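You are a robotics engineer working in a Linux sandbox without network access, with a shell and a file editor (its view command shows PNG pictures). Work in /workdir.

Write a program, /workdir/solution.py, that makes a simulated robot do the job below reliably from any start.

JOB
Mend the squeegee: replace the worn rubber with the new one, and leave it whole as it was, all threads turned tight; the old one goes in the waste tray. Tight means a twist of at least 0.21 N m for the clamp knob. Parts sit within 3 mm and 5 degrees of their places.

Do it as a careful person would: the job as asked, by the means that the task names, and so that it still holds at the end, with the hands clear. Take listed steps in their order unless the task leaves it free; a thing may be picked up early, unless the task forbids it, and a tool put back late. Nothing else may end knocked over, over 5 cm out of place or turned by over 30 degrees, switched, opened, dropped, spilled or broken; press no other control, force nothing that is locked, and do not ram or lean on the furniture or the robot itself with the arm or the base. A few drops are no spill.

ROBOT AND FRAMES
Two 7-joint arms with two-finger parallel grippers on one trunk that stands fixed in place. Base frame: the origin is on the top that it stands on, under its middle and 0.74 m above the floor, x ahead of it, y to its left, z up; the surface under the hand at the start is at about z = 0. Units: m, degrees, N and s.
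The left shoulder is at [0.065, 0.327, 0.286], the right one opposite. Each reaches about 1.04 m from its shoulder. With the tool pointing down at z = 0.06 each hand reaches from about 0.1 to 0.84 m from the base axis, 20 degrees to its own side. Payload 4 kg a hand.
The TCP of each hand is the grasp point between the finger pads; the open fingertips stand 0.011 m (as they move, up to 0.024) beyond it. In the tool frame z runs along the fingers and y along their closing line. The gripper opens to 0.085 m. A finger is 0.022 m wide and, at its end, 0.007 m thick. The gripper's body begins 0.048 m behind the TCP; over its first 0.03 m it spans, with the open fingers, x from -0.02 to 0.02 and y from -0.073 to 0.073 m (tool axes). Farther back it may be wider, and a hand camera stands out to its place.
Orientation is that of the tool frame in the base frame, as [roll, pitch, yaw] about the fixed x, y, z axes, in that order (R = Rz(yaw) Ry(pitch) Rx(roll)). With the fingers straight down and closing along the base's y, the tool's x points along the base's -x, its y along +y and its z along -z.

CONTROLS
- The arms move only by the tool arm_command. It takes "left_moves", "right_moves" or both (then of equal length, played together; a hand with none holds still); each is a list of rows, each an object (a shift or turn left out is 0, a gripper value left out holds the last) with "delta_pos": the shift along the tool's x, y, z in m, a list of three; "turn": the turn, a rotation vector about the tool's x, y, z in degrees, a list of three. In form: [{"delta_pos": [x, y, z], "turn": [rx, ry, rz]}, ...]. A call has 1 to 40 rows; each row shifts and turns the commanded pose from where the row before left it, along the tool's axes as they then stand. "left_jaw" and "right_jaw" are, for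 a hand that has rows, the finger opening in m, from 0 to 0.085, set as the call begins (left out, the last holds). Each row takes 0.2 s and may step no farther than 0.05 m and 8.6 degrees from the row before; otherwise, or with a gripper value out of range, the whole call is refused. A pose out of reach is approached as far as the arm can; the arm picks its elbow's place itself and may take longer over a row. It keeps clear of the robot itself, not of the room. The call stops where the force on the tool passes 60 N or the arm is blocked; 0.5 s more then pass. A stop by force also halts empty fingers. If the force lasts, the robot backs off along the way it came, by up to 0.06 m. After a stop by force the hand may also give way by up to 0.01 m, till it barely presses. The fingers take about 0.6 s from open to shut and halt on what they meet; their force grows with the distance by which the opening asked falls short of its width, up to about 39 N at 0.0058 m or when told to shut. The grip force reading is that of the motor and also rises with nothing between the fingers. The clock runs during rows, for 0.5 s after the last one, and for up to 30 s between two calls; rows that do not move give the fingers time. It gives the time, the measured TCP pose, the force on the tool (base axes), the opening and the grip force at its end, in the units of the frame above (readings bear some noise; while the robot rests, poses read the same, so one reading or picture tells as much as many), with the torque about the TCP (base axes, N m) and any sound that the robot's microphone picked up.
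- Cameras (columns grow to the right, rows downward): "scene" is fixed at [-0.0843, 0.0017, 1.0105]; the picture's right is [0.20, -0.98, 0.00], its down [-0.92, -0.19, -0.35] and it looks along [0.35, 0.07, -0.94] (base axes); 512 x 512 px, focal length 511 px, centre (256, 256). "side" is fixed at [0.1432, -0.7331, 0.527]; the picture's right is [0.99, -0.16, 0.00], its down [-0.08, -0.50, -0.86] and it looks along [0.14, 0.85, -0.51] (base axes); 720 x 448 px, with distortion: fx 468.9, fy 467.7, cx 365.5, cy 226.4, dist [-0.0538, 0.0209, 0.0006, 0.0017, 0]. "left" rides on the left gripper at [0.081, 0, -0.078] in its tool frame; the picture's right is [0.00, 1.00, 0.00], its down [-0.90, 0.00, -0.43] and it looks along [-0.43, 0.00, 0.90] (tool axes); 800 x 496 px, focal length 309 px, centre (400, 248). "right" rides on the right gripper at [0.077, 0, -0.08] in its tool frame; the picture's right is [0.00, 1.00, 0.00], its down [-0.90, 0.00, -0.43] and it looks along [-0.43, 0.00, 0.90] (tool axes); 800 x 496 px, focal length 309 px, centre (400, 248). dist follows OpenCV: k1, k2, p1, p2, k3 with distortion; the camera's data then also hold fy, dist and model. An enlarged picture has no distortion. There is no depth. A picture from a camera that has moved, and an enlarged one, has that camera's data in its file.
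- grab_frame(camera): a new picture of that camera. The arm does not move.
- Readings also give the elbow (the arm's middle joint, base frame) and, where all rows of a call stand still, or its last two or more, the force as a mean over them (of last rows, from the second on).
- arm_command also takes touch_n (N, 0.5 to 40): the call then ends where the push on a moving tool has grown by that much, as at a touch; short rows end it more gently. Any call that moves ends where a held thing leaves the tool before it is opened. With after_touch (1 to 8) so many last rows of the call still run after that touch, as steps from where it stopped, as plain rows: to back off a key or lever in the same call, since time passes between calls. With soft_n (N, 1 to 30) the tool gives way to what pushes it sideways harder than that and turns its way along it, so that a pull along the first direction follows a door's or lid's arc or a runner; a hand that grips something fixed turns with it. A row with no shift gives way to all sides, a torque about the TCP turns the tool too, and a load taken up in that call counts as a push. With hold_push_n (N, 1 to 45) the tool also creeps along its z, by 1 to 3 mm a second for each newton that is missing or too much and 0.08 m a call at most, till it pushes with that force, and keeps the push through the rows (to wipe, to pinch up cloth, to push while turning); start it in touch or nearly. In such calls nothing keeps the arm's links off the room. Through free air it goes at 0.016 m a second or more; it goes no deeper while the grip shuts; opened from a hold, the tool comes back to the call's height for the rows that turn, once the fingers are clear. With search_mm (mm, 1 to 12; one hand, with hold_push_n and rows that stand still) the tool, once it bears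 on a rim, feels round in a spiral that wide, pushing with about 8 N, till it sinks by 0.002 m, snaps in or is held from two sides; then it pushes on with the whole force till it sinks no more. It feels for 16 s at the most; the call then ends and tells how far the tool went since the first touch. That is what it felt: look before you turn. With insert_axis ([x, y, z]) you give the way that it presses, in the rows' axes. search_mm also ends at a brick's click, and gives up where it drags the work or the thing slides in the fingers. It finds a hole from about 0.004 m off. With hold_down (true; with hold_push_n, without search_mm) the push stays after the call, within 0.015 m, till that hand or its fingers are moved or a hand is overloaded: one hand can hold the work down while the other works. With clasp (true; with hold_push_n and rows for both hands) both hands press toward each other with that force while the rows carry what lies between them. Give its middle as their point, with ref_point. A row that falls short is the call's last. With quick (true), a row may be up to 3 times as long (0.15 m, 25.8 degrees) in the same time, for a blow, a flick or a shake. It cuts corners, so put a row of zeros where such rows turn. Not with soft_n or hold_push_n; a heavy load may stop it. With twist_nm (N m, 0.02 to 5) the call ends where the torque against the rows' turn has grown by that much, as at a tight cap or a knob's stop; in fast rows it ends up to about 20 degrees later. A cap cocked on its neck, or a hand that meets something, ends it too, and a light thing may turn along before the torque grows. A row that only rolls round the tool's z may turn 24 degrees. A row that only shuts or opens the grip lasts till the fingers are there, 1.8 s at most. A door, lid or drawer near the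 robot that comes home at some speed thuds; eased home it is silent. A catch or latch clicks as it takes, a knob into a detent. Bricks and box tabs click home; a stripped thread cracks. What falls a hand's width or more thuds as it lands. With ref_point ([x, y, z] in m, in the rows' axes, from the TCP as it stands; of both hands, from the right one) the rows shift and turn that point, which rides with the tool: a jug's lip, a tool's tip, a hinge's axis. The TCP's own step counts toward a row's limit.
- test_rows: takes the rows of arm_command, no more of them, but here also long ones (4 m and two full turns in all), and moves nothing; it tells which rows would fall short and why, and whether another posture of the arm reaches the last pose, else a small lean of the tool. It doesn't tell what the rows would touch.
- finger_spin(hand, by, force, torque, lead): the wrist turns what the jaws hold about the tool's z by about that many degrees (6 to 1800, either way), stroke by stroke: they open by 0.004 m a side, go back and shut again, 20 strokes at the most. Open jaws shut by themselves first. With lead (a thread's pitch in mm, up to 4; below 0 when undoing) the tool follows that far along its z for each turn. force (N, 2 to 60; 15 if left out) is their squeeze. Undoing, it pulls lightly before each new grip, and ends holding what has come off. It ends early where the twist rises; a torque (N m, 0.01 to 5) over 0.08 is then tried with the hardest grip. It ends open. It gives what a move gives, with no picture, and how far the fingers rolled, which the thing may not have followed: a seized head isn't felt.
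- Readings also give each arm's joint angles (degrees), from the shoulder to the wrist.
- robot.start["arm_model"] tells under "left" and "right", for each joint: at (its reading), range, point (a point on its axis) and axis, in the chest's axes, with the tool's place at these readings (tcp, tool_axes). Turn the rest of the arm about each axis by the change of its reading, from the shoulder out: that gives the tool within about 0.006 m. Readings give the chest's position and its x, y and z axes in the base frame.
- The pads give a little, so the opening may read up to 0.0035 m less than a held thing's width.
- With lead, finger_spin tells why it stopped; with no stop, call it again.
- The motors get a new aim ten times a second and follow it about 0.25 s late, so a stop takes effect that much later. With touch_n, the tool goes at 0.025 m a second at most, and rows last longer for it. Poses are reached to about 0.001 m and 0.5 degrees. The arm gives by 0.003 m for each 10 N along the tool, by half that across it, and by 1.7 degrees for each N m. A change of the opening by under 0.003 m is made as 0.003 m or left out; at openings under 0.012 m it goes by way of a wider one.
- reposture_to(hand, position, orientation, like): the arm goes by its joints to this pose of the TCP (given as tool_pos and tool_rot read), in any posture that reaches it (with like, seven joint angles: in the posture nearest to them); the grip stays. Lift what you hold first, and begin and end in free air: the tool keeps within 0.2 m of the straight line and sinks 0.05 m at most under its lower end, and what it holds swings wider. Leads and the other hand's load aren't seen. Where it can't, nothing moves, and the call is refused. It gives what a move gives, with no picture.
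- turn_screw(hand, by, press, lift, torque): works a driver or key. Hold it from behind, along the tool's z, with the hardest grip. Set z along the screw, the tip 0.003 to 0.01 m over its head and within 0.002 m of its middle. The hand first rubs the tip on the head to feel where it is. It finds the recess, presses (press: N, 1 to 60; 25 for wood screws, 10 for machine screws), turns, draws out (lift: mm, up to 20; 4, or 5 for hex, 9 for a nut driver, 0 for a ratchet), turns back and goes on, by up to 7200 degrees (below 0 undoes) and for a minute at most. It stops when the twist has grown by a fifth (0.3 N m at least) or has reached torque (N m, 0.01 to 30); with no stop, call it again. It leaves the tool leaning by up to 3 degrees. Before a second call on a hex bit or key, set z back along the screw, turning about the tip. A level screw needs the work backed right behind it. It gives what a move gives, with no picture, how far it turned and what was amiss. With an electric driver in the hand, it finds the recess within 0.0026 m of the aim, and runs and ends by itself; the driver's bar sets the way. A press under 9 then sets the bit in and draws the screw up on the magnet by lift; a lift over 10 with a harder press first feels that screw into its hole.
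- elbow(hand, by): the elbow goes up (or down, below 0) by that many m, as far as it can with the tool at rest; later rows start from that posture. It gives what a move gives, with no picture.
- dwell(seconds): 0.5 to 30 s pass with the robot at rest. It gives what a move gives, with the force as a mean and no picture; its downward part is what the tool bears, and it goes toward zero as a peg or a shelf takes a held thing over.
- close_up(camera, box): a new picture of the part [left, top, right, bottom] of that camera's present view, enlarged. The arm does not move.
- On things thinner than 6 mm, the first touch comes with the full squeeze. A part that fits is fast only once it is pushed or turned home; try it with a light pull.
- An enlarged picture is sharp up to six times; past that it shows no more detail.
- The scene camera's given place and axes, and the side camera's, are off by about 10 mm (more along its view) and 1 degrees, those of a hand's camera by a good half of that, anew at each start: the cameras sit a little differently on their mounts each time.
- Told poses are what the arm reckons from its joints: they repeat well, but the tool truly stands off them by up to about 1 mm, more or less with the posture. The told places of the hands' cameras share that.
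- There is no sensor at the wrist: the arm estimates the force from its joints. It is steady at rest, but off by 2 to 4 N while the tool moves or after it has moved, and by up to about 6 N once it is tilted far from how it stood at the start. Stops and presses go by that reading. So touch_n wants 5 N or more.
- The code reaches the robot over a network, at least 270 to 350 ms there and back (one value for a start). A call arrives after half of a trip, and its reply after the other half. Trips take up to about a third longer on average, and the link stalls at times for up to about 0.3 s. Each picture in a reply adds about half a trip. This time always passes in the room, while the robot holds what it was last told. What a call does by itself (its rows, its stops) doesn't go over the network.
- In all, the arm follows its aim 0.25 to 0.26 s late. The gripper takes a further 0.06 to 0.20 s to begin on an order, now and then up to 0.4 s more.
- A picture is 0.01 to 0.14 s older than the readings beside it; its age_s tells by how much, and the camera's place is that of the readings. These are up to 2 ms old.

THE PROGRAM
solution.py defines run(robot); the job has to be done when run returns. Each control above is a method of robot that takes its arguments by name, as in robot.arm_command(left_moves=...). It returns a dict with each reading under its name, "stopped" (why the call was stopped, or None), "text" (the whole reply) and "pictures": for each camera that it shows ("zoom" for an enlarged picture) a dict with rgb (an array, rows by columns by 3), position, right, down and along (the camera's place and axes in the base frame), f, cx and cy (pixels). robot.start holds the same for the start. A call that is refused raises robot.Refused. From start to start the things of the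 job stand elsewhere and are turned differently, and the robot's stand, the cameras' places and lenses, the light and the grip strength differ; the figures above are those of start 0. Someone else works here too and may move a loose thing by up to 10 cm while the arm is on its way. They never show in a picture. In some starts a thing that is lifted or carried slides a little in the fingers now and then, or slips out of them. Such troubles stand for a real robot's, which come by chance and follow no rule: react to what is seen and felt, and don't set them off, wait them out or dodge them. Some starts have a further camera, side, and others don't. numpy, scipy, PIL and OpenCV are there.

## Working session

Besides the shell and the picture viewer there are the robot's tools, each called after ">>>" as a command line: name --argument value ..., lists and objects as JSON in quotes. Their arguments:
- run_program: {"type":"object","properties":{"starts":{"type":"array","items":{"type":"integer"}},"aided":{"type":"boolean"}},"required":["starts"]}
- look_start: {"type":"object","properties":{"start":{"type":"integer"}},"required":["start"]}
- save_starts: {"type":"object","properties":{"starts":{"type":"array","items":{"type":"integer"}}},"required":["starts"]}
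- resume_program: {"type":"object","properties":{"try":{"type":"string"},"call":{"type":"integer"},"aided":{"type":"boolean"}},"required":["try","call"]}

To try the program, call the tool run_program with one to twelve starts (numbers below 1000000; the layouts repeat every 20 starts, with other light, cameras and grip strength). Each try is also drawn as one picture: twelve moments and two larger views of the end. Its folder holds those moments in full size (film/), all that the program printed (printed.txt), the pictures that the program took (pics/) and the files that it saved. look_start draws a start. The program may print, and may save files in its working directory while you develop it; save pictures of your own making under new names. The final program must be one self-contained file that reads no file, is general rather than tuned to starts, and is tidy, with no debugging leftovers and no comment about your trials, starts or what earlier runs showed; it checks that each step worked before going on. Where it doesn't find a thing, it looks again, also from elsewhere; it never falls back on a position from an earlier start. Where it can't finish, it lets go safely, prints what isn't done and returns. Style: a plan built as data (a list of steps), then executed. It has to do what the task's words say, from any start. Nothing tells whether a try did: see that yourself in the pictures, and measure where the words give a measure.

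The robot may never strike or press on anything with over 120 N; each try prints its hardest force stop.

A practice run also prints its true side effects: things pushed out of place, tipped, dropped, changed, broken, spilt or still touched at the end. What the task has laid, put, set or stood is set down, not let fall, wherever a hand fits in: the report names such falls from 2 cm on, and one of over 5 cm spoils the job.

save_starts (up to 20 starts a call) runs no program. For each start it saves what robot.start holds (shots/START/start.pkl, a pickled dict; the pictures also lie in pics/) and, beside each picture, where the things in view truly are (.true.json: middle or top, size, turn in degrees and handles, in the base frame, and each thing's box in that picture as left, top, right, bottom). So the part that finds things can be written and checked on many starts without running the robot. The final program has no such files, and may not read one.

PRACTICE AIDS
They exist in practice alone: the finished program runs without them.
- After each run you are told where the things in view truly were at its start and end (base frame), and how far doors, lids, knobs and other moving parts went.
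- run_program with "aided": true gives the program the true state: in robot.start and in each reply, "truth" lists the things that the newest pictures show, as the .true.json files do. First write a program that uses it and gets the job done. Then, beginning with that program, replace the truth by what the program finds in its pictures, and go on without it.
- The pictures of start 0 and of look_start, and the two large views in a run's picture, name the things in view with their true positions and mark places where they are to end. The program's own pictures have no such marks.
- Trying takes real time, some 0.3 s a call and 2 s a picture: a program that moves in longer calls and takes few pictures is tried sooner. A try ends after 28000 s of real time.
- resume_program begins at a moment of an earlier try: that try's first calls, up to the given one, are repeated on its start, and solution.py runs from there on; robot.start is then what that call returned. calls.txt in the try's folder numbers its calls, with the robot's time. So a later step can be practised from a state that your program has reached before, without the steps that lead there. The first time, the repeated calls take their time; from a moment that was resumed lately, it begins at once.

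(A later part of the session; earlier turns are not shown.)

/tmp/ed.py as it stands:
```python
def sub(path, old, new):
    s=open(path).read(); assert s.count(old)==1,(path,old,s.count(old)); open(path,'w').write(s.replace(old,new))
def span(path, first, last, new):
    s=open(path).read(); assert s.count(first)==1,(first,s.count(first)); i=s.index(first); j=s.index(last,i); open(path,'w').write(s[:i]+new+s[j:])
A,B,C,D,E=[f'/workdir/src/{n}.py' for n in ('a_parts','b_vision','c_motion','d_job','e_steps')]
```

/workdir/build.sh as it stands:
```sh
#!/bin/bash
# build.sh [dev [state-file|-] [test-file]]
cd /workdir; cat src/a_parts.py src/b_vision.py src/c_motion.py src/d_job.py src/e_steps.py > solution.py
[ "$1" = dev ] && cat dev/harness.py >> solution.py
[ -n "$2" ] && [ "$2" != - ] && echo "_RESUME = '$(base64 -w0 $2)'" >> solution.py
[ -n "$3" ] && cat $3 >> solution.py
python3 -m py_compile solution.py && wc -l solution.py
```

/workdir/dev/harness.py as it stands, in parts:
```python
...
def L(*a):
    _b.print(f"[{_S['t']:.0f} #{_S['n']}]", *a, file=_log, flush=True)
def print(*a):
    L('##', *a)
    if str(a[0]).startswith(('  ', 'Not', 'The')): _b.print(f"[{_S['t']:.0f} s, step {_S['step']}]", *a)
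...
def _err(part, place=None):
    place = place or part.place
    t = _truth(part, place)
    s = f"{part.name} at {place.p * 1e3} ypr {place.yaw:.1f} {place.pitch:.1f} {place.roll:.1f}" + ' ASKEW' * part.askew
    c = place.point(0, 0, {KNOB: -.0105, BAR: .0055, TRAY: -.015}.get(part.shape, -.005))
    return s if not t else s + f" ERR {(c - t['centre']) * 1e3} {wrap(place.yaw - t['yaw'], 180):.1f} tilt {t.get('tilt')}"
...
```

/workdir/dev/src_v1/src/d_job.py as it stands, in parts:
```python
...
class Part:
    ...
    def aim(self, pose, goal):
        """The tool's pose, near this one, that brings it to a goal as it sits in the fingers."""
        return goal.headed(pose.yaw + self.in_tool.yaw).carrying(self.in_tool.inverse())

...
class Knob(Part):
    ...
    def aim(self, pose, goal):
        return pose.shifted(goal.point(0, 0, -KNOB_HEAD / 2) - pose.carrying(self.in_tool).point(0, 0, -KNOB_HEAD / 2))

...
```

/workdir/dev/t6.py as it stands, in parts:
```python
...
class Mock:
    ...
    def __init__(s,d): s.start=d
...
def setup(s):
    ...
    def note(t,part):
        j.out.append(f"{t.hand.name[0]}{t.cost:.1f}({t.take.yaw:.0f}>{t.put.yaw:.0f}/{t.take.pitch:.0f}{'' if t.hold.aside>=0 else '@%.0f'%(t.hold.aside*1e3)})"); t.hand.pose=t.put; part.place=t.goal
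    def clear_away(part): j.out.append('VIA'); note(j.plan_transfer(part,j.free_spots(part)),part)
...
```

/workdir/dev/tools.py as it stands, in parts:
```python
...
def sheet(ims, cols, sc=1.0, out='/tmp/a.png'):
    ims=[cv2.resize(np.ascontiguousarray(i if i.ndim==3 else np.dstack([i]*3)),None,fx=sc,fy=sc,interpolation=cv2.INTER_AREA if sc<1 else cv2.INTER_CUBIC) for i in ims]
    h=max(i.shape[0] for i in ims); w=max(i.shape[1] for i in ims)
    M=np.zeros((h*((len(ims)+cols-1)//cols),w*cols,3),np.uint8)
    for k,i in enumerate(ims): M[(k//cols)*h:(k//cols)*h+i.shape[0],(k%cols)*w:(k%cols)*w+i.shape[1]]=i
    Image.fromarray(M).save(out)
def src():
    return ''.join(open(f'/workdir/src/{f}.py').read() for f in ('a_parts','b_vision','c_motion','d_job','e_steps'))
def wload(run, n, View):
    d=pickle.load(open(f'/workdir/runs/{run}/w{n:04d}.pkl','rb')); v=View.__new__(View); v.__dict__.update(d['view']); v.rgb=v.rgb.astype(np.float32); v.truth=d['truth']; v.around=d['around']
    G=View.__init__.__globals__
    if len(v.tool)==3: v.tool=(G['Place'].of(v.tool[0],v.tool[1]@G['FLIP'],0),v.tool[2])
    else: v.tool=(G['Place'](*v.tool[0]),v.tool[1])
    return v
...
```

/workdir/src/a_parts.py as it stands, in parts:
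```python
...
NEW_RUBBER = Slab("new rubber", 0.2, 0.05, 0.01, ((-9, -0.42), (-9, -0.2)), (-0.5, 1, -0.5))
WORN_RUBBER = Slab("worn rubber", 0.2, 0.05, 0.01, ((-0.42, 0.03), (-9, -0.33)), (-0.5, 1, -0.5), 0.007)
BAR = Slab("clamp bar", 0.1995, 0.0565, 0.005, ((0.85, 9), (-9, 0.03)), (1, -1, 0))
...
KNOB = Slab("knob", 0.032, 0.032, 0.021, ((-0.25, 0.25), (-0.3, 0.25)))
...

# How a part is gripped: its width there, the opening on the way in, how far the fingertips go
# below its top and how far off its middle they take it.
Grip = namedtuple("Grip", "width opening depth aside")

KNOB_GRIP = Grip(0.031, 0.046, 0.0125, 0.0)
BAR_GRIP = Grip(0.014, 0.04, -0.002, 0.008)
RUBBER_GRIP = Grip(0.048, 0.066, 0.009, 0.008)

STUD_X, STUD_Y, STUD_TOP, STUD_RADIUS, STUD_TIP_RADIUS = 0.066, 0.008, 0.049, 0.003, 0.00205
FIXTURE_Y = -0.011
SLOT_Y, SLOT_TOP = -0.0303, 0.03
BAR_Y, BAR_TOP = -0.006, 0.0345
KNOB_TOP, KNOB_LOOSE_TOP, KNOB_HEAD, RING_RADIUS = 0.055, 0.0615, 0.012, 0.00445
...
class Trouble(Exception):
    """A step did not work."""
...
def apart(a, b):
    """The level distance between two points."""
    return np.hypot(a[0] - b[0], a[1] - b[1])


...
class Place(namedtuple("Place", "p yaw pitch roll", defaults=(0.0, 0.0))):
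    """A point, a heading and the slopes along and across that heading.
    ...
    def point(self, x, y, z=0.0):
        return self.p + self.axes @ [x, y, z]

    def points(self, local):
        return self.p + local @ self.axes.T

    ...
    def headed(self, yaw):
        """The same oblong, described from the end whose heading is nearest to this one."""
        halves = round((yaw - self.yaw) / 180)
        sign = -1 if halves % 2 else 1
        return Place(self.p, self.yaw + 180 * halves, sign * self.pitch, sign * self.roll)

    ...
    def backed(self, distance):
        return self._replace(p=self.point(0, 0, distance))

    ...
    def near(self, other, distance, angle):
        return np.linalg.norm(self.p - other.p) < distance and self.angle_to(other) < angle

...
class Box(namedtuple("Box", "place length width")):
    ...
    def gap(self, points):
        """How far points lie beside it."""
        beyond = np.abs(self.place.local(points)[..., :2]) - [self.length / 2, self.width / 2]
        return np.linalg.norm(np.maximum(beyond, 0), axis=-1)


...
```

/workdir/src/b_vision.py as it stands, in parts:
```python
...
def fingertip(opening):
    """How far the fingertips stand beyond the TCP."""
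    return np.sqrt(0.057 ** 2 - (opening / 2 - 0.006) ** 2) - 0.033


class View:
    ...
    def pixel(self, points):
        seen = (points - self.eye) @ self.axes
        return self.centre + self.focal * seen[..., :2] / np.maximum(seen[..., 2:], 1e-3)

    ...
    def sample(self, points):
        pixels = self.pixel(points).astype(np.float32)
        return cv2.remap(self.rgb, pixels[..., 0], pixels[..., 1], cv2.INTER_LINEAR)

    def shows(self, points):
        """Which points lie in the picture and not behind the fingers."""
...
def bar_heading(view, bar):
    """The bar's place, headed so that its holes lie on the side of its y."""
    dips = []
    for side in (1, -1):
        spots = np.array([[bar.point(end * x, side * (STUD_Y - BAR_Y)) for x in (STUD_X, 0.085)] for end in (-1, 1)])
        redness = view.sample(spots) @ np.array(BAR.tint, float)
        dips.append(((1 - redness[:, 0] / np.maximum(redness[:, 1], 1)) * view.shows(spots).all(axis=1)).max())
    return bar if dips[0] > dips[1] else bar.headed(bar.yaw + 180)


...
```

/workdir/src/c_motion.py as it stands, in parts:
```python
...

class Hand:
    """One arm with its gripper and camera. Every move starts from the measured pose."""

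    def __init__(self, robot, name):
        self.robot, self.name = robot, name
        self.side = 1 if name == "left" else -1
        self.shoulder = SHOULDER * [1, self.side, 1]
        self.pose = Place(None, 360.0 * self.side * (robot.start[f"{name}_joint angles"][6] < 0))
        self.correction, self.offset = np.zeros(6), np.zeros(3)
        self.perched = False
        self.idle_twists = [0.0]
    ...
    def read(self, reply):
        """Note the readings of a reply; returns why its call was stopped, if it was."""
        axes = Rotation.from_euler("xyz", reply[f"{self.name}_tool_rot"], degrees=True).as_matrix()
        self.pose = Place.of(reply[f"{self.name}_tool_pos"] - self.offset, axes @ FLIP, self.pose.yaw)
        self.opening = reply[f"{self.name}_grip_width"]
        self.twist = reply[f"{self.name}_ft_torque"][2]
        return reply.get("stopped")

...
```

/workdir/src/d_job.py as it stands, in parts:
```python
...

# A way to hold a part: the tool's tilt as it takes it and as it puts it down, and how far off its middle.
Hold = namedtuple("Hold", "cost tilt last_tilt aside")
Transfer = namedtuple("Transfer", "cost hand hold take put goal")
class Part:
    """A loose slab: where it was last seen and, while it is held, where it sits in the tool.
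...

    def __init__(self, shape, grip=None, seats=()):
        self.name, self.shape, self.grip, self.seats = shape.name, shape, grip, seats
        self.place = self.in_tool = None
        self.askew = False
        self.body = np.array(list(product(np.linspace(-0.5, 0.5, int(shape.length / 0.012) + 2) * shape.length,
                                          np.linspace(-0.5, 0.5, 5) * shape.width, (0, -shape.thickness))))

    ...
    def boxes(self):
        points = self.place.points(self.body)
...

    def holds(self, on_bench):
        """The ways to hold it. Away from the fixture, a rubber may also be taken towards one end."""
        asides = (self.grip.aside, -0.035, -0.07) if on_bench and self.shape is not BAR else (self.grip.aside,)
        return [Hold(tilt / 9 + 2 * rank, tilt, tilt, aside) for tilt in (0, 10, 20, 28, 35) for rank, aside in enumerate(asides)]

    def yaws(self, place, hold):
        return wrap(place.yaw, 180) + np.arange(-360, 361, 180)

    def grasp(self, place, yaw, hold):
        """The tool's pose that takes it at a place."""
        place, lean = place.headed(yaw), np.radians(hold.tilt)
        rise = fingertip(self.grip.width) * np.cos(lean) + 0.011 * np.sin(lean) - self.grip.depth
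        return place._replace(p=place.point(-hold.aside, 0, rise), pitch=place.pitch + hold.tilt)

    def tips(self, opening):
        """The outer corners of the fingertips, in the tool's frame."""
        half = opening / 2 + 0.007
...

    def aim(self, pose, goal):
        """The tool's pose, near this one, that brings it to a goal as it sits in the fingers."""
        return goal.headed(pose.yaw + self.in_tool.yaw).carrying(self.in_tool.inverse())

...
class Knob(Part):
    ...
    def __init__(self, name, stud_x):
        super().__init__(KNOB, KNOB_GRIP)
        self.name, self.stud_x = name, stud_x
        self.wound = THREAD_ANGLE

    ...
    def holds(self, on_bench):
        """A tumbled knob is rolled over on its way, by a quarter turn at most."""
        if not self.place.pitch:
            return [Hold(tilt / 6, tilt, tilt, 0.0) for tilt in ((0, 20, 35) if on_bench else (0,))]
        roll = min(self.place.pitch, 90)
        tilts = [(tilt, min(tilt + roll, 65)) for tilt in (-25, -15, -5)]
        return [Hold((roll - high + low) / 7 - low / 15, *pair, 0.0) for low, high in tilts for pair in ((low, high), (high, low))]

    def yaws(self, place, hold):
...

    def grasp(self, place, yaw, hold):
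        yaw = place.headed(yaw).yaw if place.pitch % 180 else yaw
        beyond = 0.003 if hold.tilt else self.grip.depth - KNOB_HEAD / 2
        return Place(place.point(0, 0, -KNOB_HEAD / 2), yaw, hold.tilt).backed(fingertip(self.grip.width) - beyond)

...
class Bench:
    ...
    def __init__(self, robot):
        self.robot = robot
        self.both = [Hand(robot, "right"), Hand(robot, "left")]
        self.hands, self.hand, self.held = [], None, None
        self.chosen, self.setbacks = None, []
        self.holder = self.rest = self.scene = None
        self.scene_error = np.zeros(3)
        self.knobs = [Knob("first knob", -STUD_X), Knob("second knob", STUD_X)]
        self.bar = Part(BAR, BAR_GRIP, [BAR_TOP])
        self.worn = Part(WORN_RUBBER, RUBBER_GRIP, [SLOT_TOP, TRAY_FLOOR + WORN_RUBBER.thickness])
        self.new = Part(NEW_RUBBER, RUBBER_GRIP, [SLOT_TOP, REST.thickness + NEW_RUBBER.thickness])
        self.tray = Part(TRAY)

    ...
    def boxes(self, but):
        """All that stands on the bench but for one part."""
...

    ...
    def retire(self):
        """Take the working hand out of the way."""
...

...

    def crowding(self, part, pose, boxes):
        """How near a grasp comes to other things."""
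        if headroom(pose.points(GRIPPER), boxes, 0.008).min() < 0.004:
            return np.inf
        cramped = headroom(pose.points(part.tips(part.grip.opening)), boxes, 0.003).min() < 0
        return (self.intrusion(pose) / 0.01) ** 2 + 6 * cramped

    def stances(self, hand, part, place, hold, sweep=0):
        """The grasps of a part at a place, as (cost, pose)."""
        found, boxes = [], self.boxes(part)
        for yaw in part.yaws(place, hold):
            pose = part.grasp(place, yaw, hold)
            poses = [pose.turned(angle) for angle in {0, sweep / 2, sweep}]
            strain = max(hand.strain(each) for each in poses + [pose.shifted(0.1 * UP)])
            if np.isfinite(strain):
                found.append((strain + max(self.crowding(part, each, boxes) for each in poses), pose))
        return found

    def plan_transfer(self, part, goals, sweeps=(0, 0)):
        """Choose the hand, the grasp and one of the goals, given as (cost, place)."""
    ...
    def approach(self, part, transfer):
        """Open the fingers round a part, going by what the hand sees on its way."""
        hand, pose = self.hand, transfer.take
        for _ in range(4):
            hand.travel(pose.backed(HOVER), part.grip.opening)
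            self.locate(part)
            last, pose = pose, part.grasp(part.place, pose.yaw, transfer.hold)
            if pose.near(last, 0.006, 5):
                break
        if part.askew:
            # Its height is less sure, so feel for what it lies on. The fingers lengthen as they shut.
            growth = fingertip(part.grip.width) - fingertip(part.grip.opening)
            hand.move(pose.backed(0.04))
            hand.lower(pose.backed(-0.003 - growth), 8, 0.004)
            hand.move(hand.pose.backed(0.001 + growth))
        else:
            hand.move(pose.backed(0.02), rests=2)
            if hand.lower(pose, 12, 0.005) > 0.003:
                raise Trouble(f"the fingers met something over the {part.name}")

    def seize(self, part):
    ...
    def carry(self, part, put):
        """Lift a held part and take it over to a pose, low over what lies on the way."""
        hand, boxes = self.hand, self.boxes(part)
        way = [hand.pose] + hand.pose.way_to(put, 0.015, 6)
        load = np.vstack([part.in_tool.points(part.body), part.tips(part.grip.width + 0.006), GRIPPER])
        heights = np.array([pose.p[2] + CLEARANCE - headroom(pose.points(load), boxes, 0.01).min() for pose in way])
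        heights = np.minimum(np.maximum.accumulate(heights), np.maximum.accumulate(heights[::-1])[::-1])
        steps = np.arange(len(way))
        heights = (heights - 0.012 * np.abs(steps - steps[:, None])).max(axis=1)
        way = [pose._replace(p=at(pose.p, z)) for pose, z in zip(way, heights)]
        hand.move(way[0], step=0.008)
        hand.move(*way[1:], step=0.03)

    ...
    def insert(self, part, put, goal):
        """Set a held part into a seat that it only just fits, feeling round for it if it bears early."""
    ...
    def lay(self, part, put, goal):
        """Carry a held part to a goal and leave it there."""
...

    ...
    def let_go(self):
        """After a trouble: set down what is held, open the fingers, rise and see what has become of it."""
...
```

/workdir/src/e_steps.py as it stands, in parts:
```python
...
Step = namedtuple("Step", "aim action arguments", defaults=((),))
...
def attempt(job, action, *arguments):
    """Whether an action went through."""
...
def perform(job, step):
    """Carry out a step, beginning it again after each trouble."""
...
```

```bash
cd /workdir/dev; cat > /tmp/e1.py <<'EOF'
exec(open('/tmp/ed.py').read())
span(A,'# How a part is gripped','STUD_X, STUD_Y','''# How a part is gripped: its width there, the opening on the way in, how far the fingertips go
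# below its top and how far off its middle they take it. A slab's first grip is its usual one;
# the others get it out of a tight place.
Grip = namedtuple("Grip", "width opening depth aside")

KNOB_GRIP = Grip(0.031, 0.046, 0.0125, 0.0)
BAR_GRIPS = Grip(0.014, 0.04, -0.002, 0.008), Grip(0.0555, 0.072, 0.0042, 0.078)
RUBBER_GRIPS = [Grip(0.048, 0.066, 0.009, aside) for aside in (0.008, -0.035, 0.07, -0.07)]

''')
sub(D,'''and how far off its middle.
Hold = namedtuple("Hold", "cost tilt last_tilt aside")''','''and the grip.
Hold = namedtuple("Hold", "cost tilt last_tilt grip")''')
sub(D,'''    def __init__(self, shape, grip=None, seats=()):
        self.name, self.shape, self.grip, self.seats = shape.name, shape, grip, seats
        self.place = self.in_tool = None
''','''    def __init__(self, shape, grips=(), seats=()):
        self.name, self.shape, self.grips, self.seats = shape.name, shape, grips, seats
        self.place = self.grip = self.in_tool = None
''')
span(D,'''        """The ways to hold it. Away''','    def yaws(self, place, hold):','''        """The ways to hold it."""
        grips = self.grips if on_bench else self.grips[:1]
        return [Hold(tilt / 9 + 2 * rank, tilt, tilt, grip) for tilt in (0, 10, 20, 28, 35) for rank, grip in enumerate(grips)]

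''')
span(D,'''        rise = fingertip(self.grip.width) * np.cos(lean)''','    def aim(self, pose, goal):','''        rise = fingertip(hold.grip.width) * np.cos(lean) + 0.011 * np.sin(lean) - hold.grip.depth
        return place._replace(p=place.point(-hold.grip.aside, 0, rise), pitch=place.pitch + hold.tilt)

''')
sub(D,'super().__init__(KNOB, KNOB_GRIP)','super().__init__(KNOB)')
sub(D,'Hold(tilt / 6, tilt, tilt, 0.0)','Hold(tilt / 6, tilt, tilt, KNOB_GRIP)')
sub(D,'''*pair, 0.0) for low, high in tilts for pair''','''*pair, KNOB_GRIP)
                for low, high in tilts for pair''')
sub(D,'''else self.grip.depth - KNOB_HEAD / 2''','''else KNOB_GRIP.depth - KNOB_HEAD / 2''')
sub(D,'''hold.tilt).backed(fingertip(self.grip.width) - beyond)''','''hold.tilt).backed(fingertip(KNOB_GRIP.width) - beyond)''')
sub(D,'Part(BAR, BAR_GRIP,','Part(BAR, BAR_GRIPS,'); sub(D,'Part(WORN_RUBBER, RUBBER_GRIP,','Part(WORN_RUBBER, RUBBER_GRIPS,'); sub(D,'Part(NEW_RUBBER, RUBBER_GRIP,','Part(NEW_RUBBER, RUBBER_GRIPS,')
sub(D,'def crowding(self, part, pose, boxes):','def crowding(self, grip, pose, boxes):')
sub(D,'part.tips(part.grip.opening)), boxes','finger_corners(grip, grip.opening)), boxes')
sub(D,'self.crowding(part, each, boxes)','self.crowding(hold.grip, each, boxes)')
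sub(D,'part.tips(part.grip.width + 0.006)','finger_corners(part.grip, part.grip.width + 0.006)')
sub(D,'''        hand, pose = self.hand, transfer.take
''','''        hand, pose, part.grip = self.hand, transfer.take, transfer.hold.grip
''')
sub(C,'''

class Hand:''','''

def finger_corners(grip, opening):
    """The outer corners of the fingertips, in the tool's frame."""
    half = opening / 2 + 0.007
    return np.array(list(product((-0.011, 0.011), (-half, half), (-fingertip(grip.width),))))


class Hand:''')
EOF
python3 /tmp/e1.py; sed -i 's/t.hold.aside>=0/0<=t.hold.grip.aside<.02/; s/t.hold.aside\*/t.hold.grip.aside*/' t6.py; time python3 t18.py; python3 t6.py | cut -c1-220 | sed -n '8p;14,17p'
```

```text
0 | new rubber: via 0 bad 0 [] | clamp bar: via 0 bad 0 [] | first knob: via 1 bad 0 [] | second knob: via 0 bad 0 []
1 | new rubber: via 0 bad 0 [] | clamp bar: via 0 bad 0 [] | first knob: via 0 bad 0 [] | second knob: via 0 bad 0 []
2 | new rubber: via 0 bad 0 [] | clamp bar: via 3 bad 0 [] | first knob: via 0 bad 0 [] | second knob: via 0 bad 0 []
3 | new rubber: via 0 bad 0 [] | clamp bar: via 0 bad 0 [] | first knob: via 3 bad 0 [] | second knob: via 0 bad 0 []
4 | new rubber: via 0 bad 0 [] | clamp bar: via 0 bad 0 [] | first knob: via 0 bad 0 [] | second knob: via 0 bad 0 []
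5 | new rubber: via 0 bad 0 [] | clamp bar: via 0 bad 0 [] | first knob: via 0 bad 0 [] | second knob: via 0 bad 0 []
6 | new rubber: via 0 bad 0 [] | clamp bar: via 2 bad 0 [] | first knob: via 2 bad 0 [] | second knob: via 0 bad 0 []
7 | new rubber: via 0 bad 0 [] | clamp bar: via 0 bad 0 [] | first knob: via 0 bad 0 [] | second knob: via 0 bad 0 []
8 | new rubber: via 0 bad 0 [] | clamp bar: via 0 bad 0 [] | first knob: via 0 bad 0 [] | second knob: via 0 bad 0 []
9 | new rubber: via 2 bad 0 [] | clamp bar: via 0 bad 0 [] | first knob: via 0 bad 0 [] | second knob: via 0 bad 0 []
10 | new rubber: via 0 bad 0 [] | clamp bar: via 3 bad 0 [] | first knob: via 0 bad 0 [] | second knob: via 2 bad 0 []
11 | new rubber: via 1 bad 0 [] | clamp bar: via 0 bad 0 [] | first knob: via 0 bad 0 [] | second knob: via 0 bad 0 []
12 | new rubber: via 0 bad 0 [] | clamp bar: via 0 bad 0 [] | first knob: via 0 bad 0 [] | second knob: via 1 bad 0 []
13 | new rubber: via 0 bad 0 [] | clamp bar: via 0 bad 0 [] | first knob: via 0 bad 0 [] | second knob: via 3 bad 0 []
14 | new rubber: via 0 bad 0 [] | clamp bar: via 0 bad 0 [] | first knob: via 1 bad 0 [] | second knob: via 2 bad 0 []
15 | new rubber: via 0 bad 0 [] | clamp bar: via 3 bad 0 [] | first knob: via 0 bad 0 [] | second knob: via 0 bad 0 []
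16 | new rubber: via 0 bad 0 [] | clamp bar: via 3 bad 0 [] | first knob: via 0 bad 0 [] | second knob: via 0 bad 0 []
17 | new rubber: via 0 bad 0 [] | clamp bar: via 1 bad 0 [] | first knob: via 0 bad 0 [] | second knob: via 0 bad 0 []
18 | new rubber: via 2 bad 0 [] | clamp bar: via 8 bad 0 [] | first knob: via 0 bad 0 [] | second knob: via 0 bad 0 []
19 | new rubber: via 0 bad 0 [] | clamp bar: via 0 bad 0 [] | first knob: via 0 bad 0 [] | second knob: via 0 bad 0 []
7 r5.8(-260>-140/0) r8.3(-260>-140/0) r2.1(-180>-180/0) r19.8(-180>-203/35) r6.2(-170>-180/0) r0.0(-180>-180/0) r2.8(-140>-140/0) r3.4(-140>-220/0) r4.0(-140>-140/0) r7.7(-140>-240/0) 1.7
13 r4.4(-120>-20/0) l4.3(0>140/0) l2.5(90>90/0) l13.5(90>79/10) r8.8(-96>-90/0) l0.0(90>90/0) l0.8(80>100/0) l0.1(120>0/0) l0.7(140>120/0) l0.0(120>0/0) 1.6
14 r2.8(-120>0/0) r4.2(-120>0/0) l4.8(90>90/0) l13.1(90>91/10) r6.4(-80>-90/0) l0.8(90>90/0) r0.2(0>0/0) r0.0(0>-120/0) r0.5(0>0/0) r0.4(0>-120/0) 1.5
15 r2.9(-120>0/0) l2.9(0>120/0) l1.9(90>90/0) r12.8(-90>-57/0) r6.4(-70>-90/0) r0.0(-90>-90/0) r0.2(0>0/0) r0.0(0>-120/0) l0.1(120>120/0) l0.0(120>0/0) 1.6
16 l3.3(0>120/0) l3.0(0>120/0) r2.2(-90>-90/0) r14.0(-90>-122/0) VIA r17.1(-92>-90/35@-70) r8.2(-90>-90/10) r0.0(-90>-90/0) r0.8(20>20/0) r0.0(20>-100/0) l0.0(120>120/0) l0.0(120>0/0) 1.9
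real	0m51.422s
user	1m32.405s
sys	0m6.218s
```

```bash
cd /workdir/dev; cat > /tmp/e1.py <<'EOF'
exec(open('/tmp/ed.py').read())
sub(D,'''            if pose.near(last, 0.006, 5):
                break
''','''            if not np.isfinite(self.crowding(part.grip, pose, self.boxes(part))):
                raise Trouble(f"there is no room for the hand at the {part.name}")
            if pose.near(last, 0.006, 5):
                break
''')
EOF
python3 /tmp/e1.py; cd ..; ./build.sh dev
```

```text
1653 solution.py
```

>>> run_program --starts '[16,216,14,7]' --aided true

```text
start 16: the program ran to its end; ended at 1124 s after 615 calls; force stops 0; side effects: none; picture: runs/025_start16/film.png
truly, at the start (base frame, m): new rubber middle [0.183, 0.34, 0.019], turned -92.0 degrees; clamp bar middle [0.264, 0.06, 0.04], turned -90.0 degrees; clamp knob middle [0.278, 0.126, 0.045], turned -90.0 degrees; clamp knob middle [0.278, -0.006, 0.045], turned -90.0 degrees; worn rubber middle [0.24, 0.06, 0.025], turned -90.0 degrees; waste top [0.317, -0.245, 0.004], turned -122.0 degrees; squeegee leaflet middle [0.576, -0.048, 0.133], turned -89.0 degrees; waste tray middle [0.317, -0.245, 0.015], turned -122.0 degrees; squeegee holder middle [0.27, 0.06, 0.032], turned -90.0 degrees; ribbed rest middle [0.183, 0.34, 0.007], turned -92.0 degrees; carton middle [0.62, -0.4, 0.04], turned -85.0 degrees
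truly, at the end (base frame, m): new rubber middle [0.24, 0.061, 0.025], turned -90.0 degrees; clamp bar middle [0.264, 0.061, 0.04], turned -90.0 degrees; clamp knob middle [0.279, 0.126, 0.045], turned -24.0 degrees; clamp knob middle [0.279, -0.006, 0.045], turned -16.0 degrees; worn rubber middle [0.317, -0.247, 0.009], turned -122.0 degrees; waste top [0.317, -0.245, 0.004], turned -122.0 degrees
[614 s, step 9]    the clamp bar does not lie as expected
[648 s, step 9]    the clamp bar lies the other way round
[1124 s, step 14] The squeegee is mended.
real 1290 robot 1123.8

start 216: the program ran to its end; ended at 1080 s after 590 calls; force stops 0; side effects: none; picture: runs/025_start216/film.png
truly, at the start (base frame, m): new rubber middle [0.183, 0.34, 0.019], turned -92.0 degrees; clamp bar middle [0.264, 0.06, 0.04], turned -90.0 degrees; clamp knob middle [0.278, 0.126, 0.045], turned -90.0 degrees; clamp knob middle [0.278, -0.006, 0.045], turned -90.0 degrees; worn rubber middle [0.24, 0.06, 0.025], turned -90.0 degrees; waste top [0.317, -0.245, 0.004], turned -122.0 degrees; squeegee leaflet middle [0.576, -0.048, 0.133], turned -89.0 degrees; waste tray middle [0.317, -0.245, 0.015], turned -122.0 degrees; squeegee holder middle [0.27, 0.06, 0.032], turned -90.0 degrees; ribbed rest middle [0.183, 0.34, 0.007], turned -92.0 degrees
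truly, at the end (base frame, m): new rubber middle [0.24, 0.061, 0.025], turned -90.0 degrees; clamp bar middle [0.264, 0.06, 0.04], turned -91.0 degrees; clamp knob middle [0.278, 0.125, 0.045], turned -17.0 degrees; clamp knob middle [0.278, -0.007, 0.045], turned -5.0 degrees; worn rubber middle [0.318, -0.247, 0.009], turned -122.0 degrees; waste top [0.317, -0.246, 0.004], turned -122.0 degrees
[1080 s, step 14] The squeegee is mended.
real 1270 robot 1079.5

start 14: the program ran to its end; ended at 1052 s after 537 calls; force stops 0; side effects: none; picture: runs/025_start14/film.png
truly, at the start (base frame, m): new rubber middle [0.262, 0.215, 0.019], turned -80.0 degrees; clamp bar middle [0.214, -0.04, 0.04], turned -90.0 degrees; clamp knob middle [0.228, 0.026, 0.045], turned -90.0 degrees; clamp knob middle [0.228, -0.106, 0.045], turned -90.0 degrees; worn rubber middle [0.19, -0.04, 0.025], turned -90.0 degrees; waste top [0.244, -0.355, 0.004], turned -89.0 degrees; carton middle [0.57, -0.5, 0.04], turned -85.0 degrees; squeegee leaflet middle [0.454, -0.063, 0.133], turned -91.0 degrees; squeegee holder middle [0.22, -0.04, 0.032], turned -90.0 degrees; ribbed rest middle [0.262, 0.215, 0.007], turned -80.0 degrees; waste tray middle [0.244, -0.355, 0.015], turned -89.0 degrees
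truly, at the end (base frame, m): new rubber middle [0.19, -0.04, 0.025], turned -90.0 degrees; clamp bar middle [0.214, -0.04, 0.04], turned -90.0 degrees; clamp knob middle [0.228, 0.025, 0.045], turned 10.0 degrees; clamp knob middle [0.228, -0.107, 0.045], turned -3.0 degrees; worn rubber middle [0.245, -0.356, 0.009], turned -89.0 degrees; waste top [0.244, -0.356, 0.004], turned -89.0 degrees
[1052 s, step 14] The squeegee is mended.
real 1225 robot 1052.0

start 7: the program ran to its end; ended at 938 s after 470 calls; force stops 0; side effects: none; picture: runs/025_start7/film.png
truly, at the start (base frame, m): new rubber middle [0.357, -0.089, 0.019], turned 10.0 degrees; clamp bar middle [0.59, 0.014, 0.04], turned 0.0 degrees; clamp knob middle [0.524, 0.028, 0.045], turned 0.0 degrees; clamp knob middle [0.656, 0.028, 0.045], turned 0.0 degrees; worn rubber middle [0.59, -0.01, 0.025], turned 0.0 degrees; waste top [0.864, -0.089, 0.004], turned -23.0 degrees; squeegee leaflet middle [0.516, 0.273, 0.133], turned -11.0 degrees; squeegee holder middle [0.59, 0.02, 0.032], turned 0.0 degrees; ribbed rest middle [0.357, -0.089, 0.007], turned 10.0 degrees
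truly, at the end (base frame, m): new rubber middle [0.589, -0.01, 0.025], turned 0.0 degrees; clamp bar middle [0.59, 0.013, 0.04], turned 0.0 degrees; clamp knob middle [0.524, 0.028, 0.045], turned 80.0 degrees; clamp knob middle [0.656, 0.028, 0.045], turned 71.0 degrees; worn rubber middle [0.864, -0.089, 0.009], turned -23.0 degrees; waste top [0.864, -0.089, 0.004], turned -23.0 degrees; squeegee leaflet middle [0.516, 0.273, 0.133], turned -11.0 degrees
[938 s, step 14] The squeegee is mended.
real 1193 robot 937.8
```

```bash
cd /workdir; grep -v -E "settle|rolls|retired" runs/025_start16/log.txt | sed -n '/7\. lay the worn/,/10\. put the first/p' | cut -c1-230; ls runs/025_start16 | head -20
```

```text
[457 #219] ## 7. lay the worn rubber in the waste tray
[457 #219]   state 7 throw_out_worn
[457 #220]   choose right cost 14.1 ([240.0, 68.0, 42.0], -90, 0, 0) ([323.0, -245.0, 26.0], -121, 0, 0)
[465 #224]   sight waste tray at [ 317.2 -245.9   30. ] ypr -121.6 0.0 0.0 ERR [ 0.2 -0.9  0. ] 0.4 tilt 0
[472 #228]   sight worn rubber at [239.5  60.2  30. ] ypr -89.5 0.0 0.0 ERR [ 0.5  1.2 -0. ] 0.5 tilt 0
[475 #230]   lower [-0.2  0.3  0.2] [ 0.2 -0.1  0.2] [66, 39, 1, 108, 0, 34, 25]
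[478 #233]   in hand w=0.048 [  8.2   0.1 -12.7] [-0.2 -0.   0. ] worn rubber at [239.5  60.1  30. ] ypr -89.5 0.1 0.2 ERR [ 0.5  1.1 -0. ] 0.5 tilt 0
[489 #238]   in hand w=0.048 [  8.2   0.1 -12.7] [-0.2 -0.   0. ] worn rubber at [ 317.1 -246.1   48.6] ypr -121.4 -0.0 -0.4 ERR [ 0.1  0.9 -0.4] 0.6 tilt 1
[496 #240]   > arm_command stopped in row 20 (right hand): touch
[496 #240]   lower [ 0.8 -0.4  4. ] [ 0.  -0.   0.1] [21, 31, 2, 138, -6, 11, 46]
[500 #244]   sight worn rubber at [ 317.  -246.7   10. ] ypr -121.6 0.0 0.0 ERR [-0.   0.3 -4. ] 0.4 tilt 0
[504 #247]   sight waste tray at [ 317.4 -246.3   30. ] ypr -121.6 0.0 0.0 ERR [ 0.4 -1.3  0. ] 0.4 tilt 0
[504 #247] ## 8. lay the new rubber in the holder
[504 #247]   state 8 seat
[513 #252]   choose left cost 17.2 ([180.0, 414.0, 39.0], 88, 35, 0) ([281.0, 440.0, 25.0], 90, 35, 0)
[522 #257]   sight new rubber at [182.3 339.9  24. ] ypr -92.3 0.0 0.0 ERR [-0.7 -0.1 -0. ] -0.3 tilt 0
[526 #260]   sight new rubber at [182.6 339.8  24. ] ypr -92.3 0.0 0.0 ERR [-0.4 -0.2 -0. ] -0.3 tilt 0
[529 #262]   lower [-0.2 -0.3  0. ] [0.1 0.  0.1] [-72, 42, -12, 136, -13, 35, 165]
[533 #265]   in hand w=0.048 [-50.3   0.4 -52.7] [-180.3   35.1   -0.1] new rubber at [182.3 338.8  24.3] ypr -92.3 0.2 0.1 ERR [-0.7 -1.1  0.3] -0.3 tilt 0
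[538 #269]   in hand w=0.048 [-49.9   0.3 -52.8] [-180.2   35.1   -0. ] new rubber at [280.1 369.2  19.2] ypr -90.5 0.1 0.1 ERR [ 0.1 -0.8  0.2] -0.5 tilt 0
[543 #271]   > arm_command stopped in row 7 (left hand): touch
[543 #271]   lower [0.2 0.3 4.1] [ 0.1  0.2 -0.1] [-67, 47, -20, 122, -11, 41, 150]
[547 #275]   sight new rubber at [280.8 371.3  10. ] ypr -90.0 0.0 0.0 ERR [-0.2  0.3  0. ] -0.0 tilt 0
[556 #280]   choose right cost 8.5 ([281.0, 379.0, 25.0], -90, 20, 0) ([240.0, 68.0, 45.0], -90, 20, 0)
[573 #288]   sight new rubber at [281.1 370.8  10. ] ypr -89.5 0.0 0.0 ERR [ 0.1 -0.2  0. ] 0.5 tilt 0
[576 #290]   lower [-0.9  0.1  0.3] [0.1 0.  0.1] [65, 63, -11, 58, 4, 40, 19]
[580 #293]   in hand w=0.048 [ 13.1  -0.1 -12.2] [  0.1 -20.6   0.1] new rubber at [281.  370.8   9.7] ypr -89.5 -0.3 0.1 ERR [-0.  -0.2 -0.3] 0.5 tilt 0
[588 #297]   in hand w=0.048 [ 12.8  -0.  -12.5] [  0.2 -20.5   0. ] new rubber at [240.3  59.3  57.1] ypr -90.0 -0.1 -0.2 ERR [0.3 0.3 0.1] 0.0 tilt 0
[596 #300]   > arm_command stopped in row 16 (right hand): touch
[596 #300]   lower [0.1 0.4 3.5] [-0.2 -0.   0. ] [45, 36, -18, 126, 5, 2, 27]
[600 #304]   sight new rubber at [239.6  59.9  30. ] ypr -89.8 0.0 0.0 ERR [-0.4 -0.1 -0. ] 0.2 tilt 0
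[600 #304] ## 9. put the clamp bar back
[600 #304]   state 9 seat
[600 #305]   choose right cost 0.0 ([140.0, 99.0, 31.0], -90, 0, 0) ([264.0, 68.0, 60.0], -90, 0, 0)
[607 #310]   stud [276.5 124.8  49. ] [-1.5 -1.   0. ]
[609 #313]   stud [277.7  -7.1  49. ] [ 0.1 -0.9  0. ]
[609 #313]   holder [269.1  58.8   0. ] -89.48 [([0.27, 0.059, 0.032], -90.0)]
[614 #317]   sight clamp bar at [158.6 139.8   5. ] ypr 89.7 -0.0 -0.0 ERR [-0.4 -0.2 -0.5] 0.7 tilt 0
[614 #317] ##    the clamp bar does not lie as expected
[618 #319]   state 9 seat
[618 #320]   choose right cost 11.2 ([159.0, 148.0, 31.0], -90, 0, 0) ([263.0, 51.0, 60.0], -269, 0, 0)
[626 #325]   stud None
[630 #329]   stud [278.  125.5  49. ] [1.5 0.6 0. ]
[634 #333]   stud [278.4  -6.5  49. ] [0.7 0.6 0. ]
[634 #333]   holder [270.2  59.5   0. ] -89.83 [([0.27, 0.059, 0.032], -90.0)]
[644 #338]   sight clamp bar at [159.1 139.8   5. ] ypr 269.8 -0.0 -0.0 ERR [ 0.1 -0.2 -0.5] 0.8 tilt 0
[648 #340]   lower [0.8 0.2 0.1] [ 0.3  0.1 -0.1] [69, 45, -14, 97, 16, 39, -1]
[648 #340] ##    the clamp bar lies the other way round
[651 #342]   state 9 seat
[651 #343]   choose right cost 0.0 ([159.0, 148.0, 31.0], -90, 0, 0) ([264.0, 67.0, 60.0], -90, 0, 0)
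[655 #347]   stud [276.3 124.7  49. ] [-1.7 -0.8  0. ]
[657 #350]   stud [277.6  -7.4  49. ] [-0.8 -0.9  0. ]
[657 #350]   holder [269.   58.6   0. ] -89.43 [([0.27, 0.059, 0.032], -90.0)]
[664 #354]   sight clamp bar at [159.1 139.4   5. ] ypr 269.8 0.0 0.0 ERR [ 0.1 -0.6 -0.5] 0.8 tilt 0
[667 #356]   lower [0.  0.2 0.6] [0.2 0.  0.1] [69, 46, -15, 97, 17, 40, -2]
[670 #359]   in hand w=0.0139 [  8.2  -0.5 -27.1] [360.4  -0.2  -0. ] clamp bar at [158.6 139.5   4.7] ypr 270.4 -0.1 0.1 ERR [-0.4 -0.5 -0.8] 0.4 tilt 0
[677 #363]   in hand w=0.0139 [  8.   -0.6 -27.3] [360.4  -0.3  -0. ] clamp bar at [263.   58.8  63.5] ypr 270.4 -0.3 0.1 ERR [ 0.  -0.2 -1. ] 0.4 tilt 0
[682 #364]   > arm_command stopped in row 17 (right hand): touch
[682 #364]   lower [-0.4  0.7  3.6] [ 0.2 -0.  -0.2] [52, 39, -16, 105, 16, 38, 14]
[686 #368]   sight clamp bar at [263.1  59.5  34.5] ypr 270.7 0.0 0.0 ERR [ 0.1 -0.5  0. ] 0.7 tilt 0
[686 #368] ## 10. put the first knob on
calls.txt
film
film.png
log.txt
pics
printed.txt
solution.py
state0000.z
state0001.z
state0003.z
state0012.z
state0066.z
state0124.z
state0190.z
state0219.z
state0247.z
state0304.z
state0319.z
state0342.z
state0368.z
```

View /workdir/runs/025_start16/film.png

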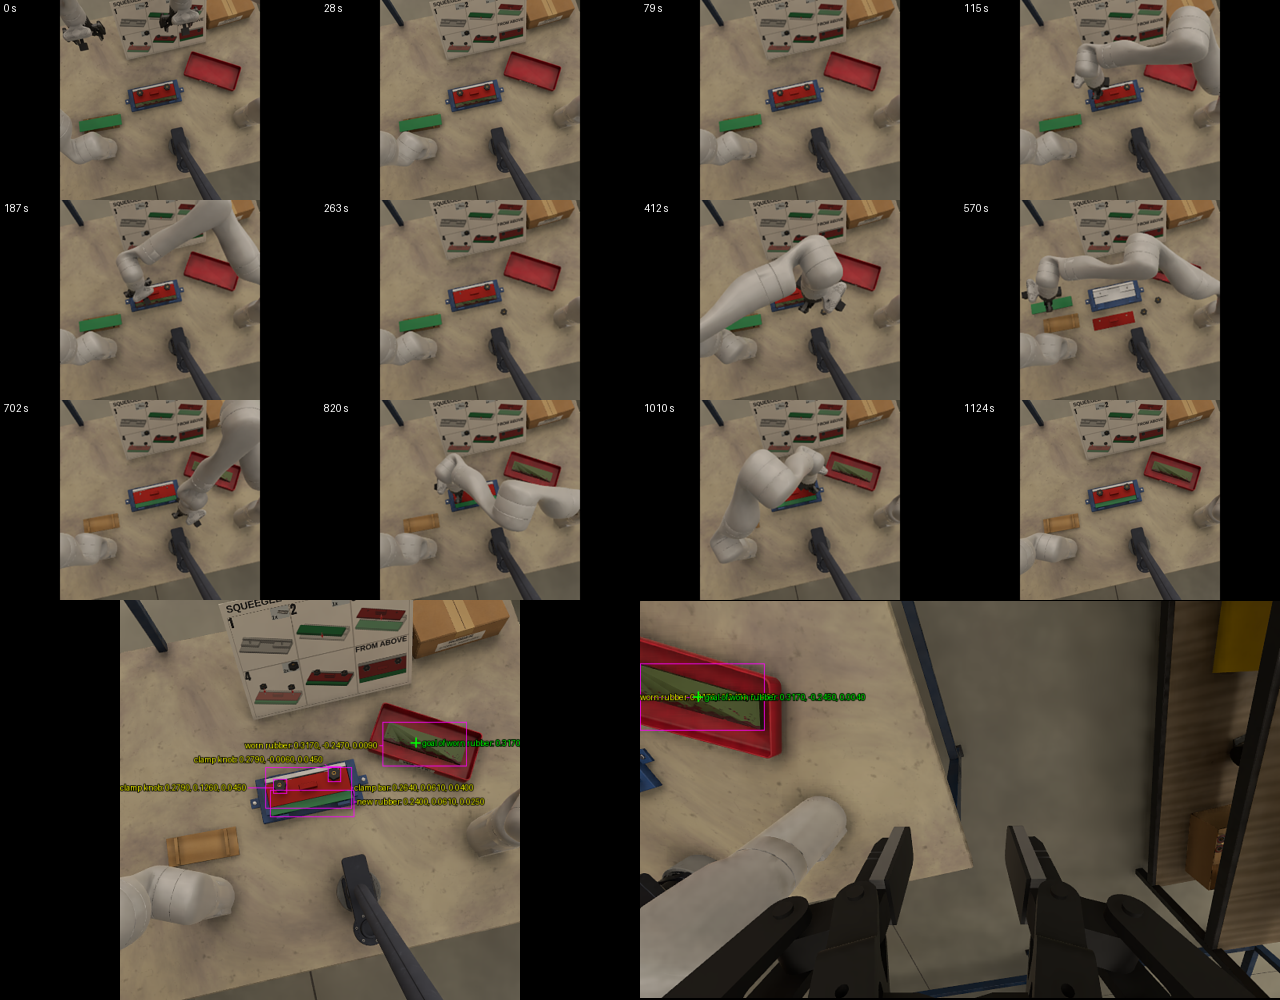

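```bash
cd /workdir/dev; cat > /tmp/t.py <<'EOF'
import sys; sys.path.insert(0,'/workdir/dev')
from tools import *
exec(src())
v=wload('025_start16',317,View)
bar=Place(np.array([.1586,.1398,.005]),269.7)
im=v.rgb.astype(np.uint8).copy()
for side in (1,-1):
    spots=np.array([[bar.point(end*x,side*(STUD_Y-BAR_Y)) for x in (STUD_X,.085)] for end in (-1,1)])
    print(side,v.sample(spots)@np.array(BAR.tint,float),v.shows(spots))
    for p in v.pixel(spots).reshape(-1,2): cv2.circle(im,tuple(int(x) for x in p),2,(255,255,0),-1)
sheet([im],1,1.5)
EOF
python3 /tmp/t.py
```

```text
1 [[0.       0.      ]
 [5.046875 9.25    ]] [[False False]
 [False False]]
-1 [[  8.8125       0.        ]
 [102.546875   105.71484375]] [[False False]
 [ True  True]]
```

View /tmp/a.png

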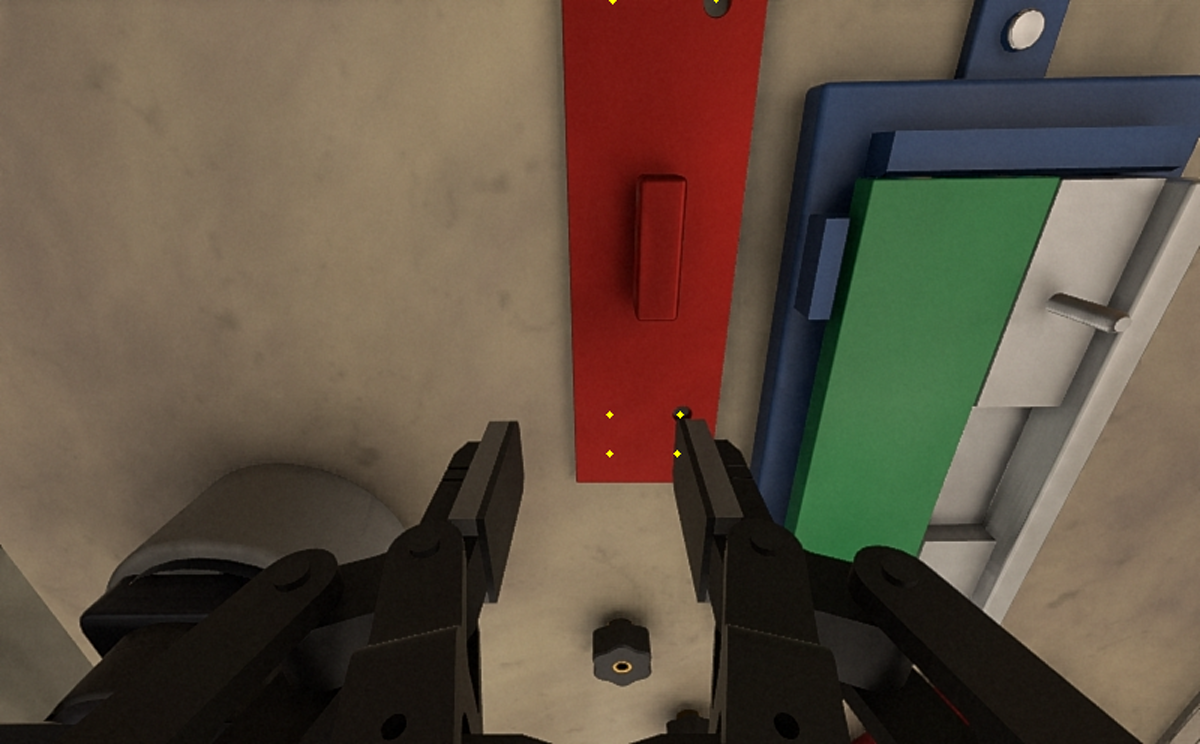

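```bash
cd /workdir/dev; cat > /tmp/e1.py <<'EOF'
exec(open('/tmp/ed.py').read())
sub(B,'''    """The bar's place, headed so that its holes lie on the side of its y."""''','''    """The bar's place, headed the other way if a hole shows that is not on the side of its y."""''')
sub(B,'''    return bar if dips[0] > dips[1] else bar.headed(bar.yaw + 180)''','''    return bar.headed(bar.yaw + 180) if dips[1] > dips[0] + 0.3 else bar''')
EOF
python3 /tmp/e1.py
cat > test_stand.py <<'EOF'

ATTEMPTS = 6
def _go(job, action, *a):
    L('STEP', action.__name__, getattr(a[0], 'name', '') if a else '')
    ok = perform(job, Step('', action, a))
    if not ok:
        print('Not done', action.__name__); job.retire(); raise SystemError('test failed')
def _TEST(job):
    k1, k2 = job.knobs
    rng = np.random.default_rng()
    def misplace(part, goals):
        home = part.place
        t = job.plan_transfer(part, goals)
        job.approach(part, t); job.seize(part); job.lay(part, t.put, t.goal)
        L('MISPLACED', _err(part)); job.retire()
        if apart(home.p, part.place.p) < 0.12: part.place = home
    def goals(part, n=400):
        out = []
        for _ in range(n):
            g = Place(np.array([rng.uniform(.04, .16), rng.uniform(-.11, .11), part.shape.thickness]), job.holder.yaw + rng.uniform(-20, 20))
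            if min(b.gap(g.points(part.body)).min() for b in job.boxes(part)) > .014: out.append((np.linalg.norm(g.p) * 150, g))
        return sorted(out, key=lambda g: g[0])[:12]
    for a in (job.find_squeegee, job.calibrate, job.find_supplies): _go(job, a)
    _go(job, job.take_off, k1); _go(job, job.take_off, k2); _go(job, job.clear_away, job.bar)
    for _ in range(2):
        attempt(job, misplace, job.bar, goals(job.bar)) or job.let_go()
        _go(job, job.seat, job.bar, BAR_Y, BAR_TOP)
        if not _: _go(job, job.clear_away, job.bar)
    for k in (k1, k2):
        attempt(job, misplace, k, goals(k)) or job.let_go()
        _go(job, job.put_on, k)
    job.retire()
EOF
cd ..; ./build.sh dev - dev/test_stand.py
```

```text
1685 solution.py
```

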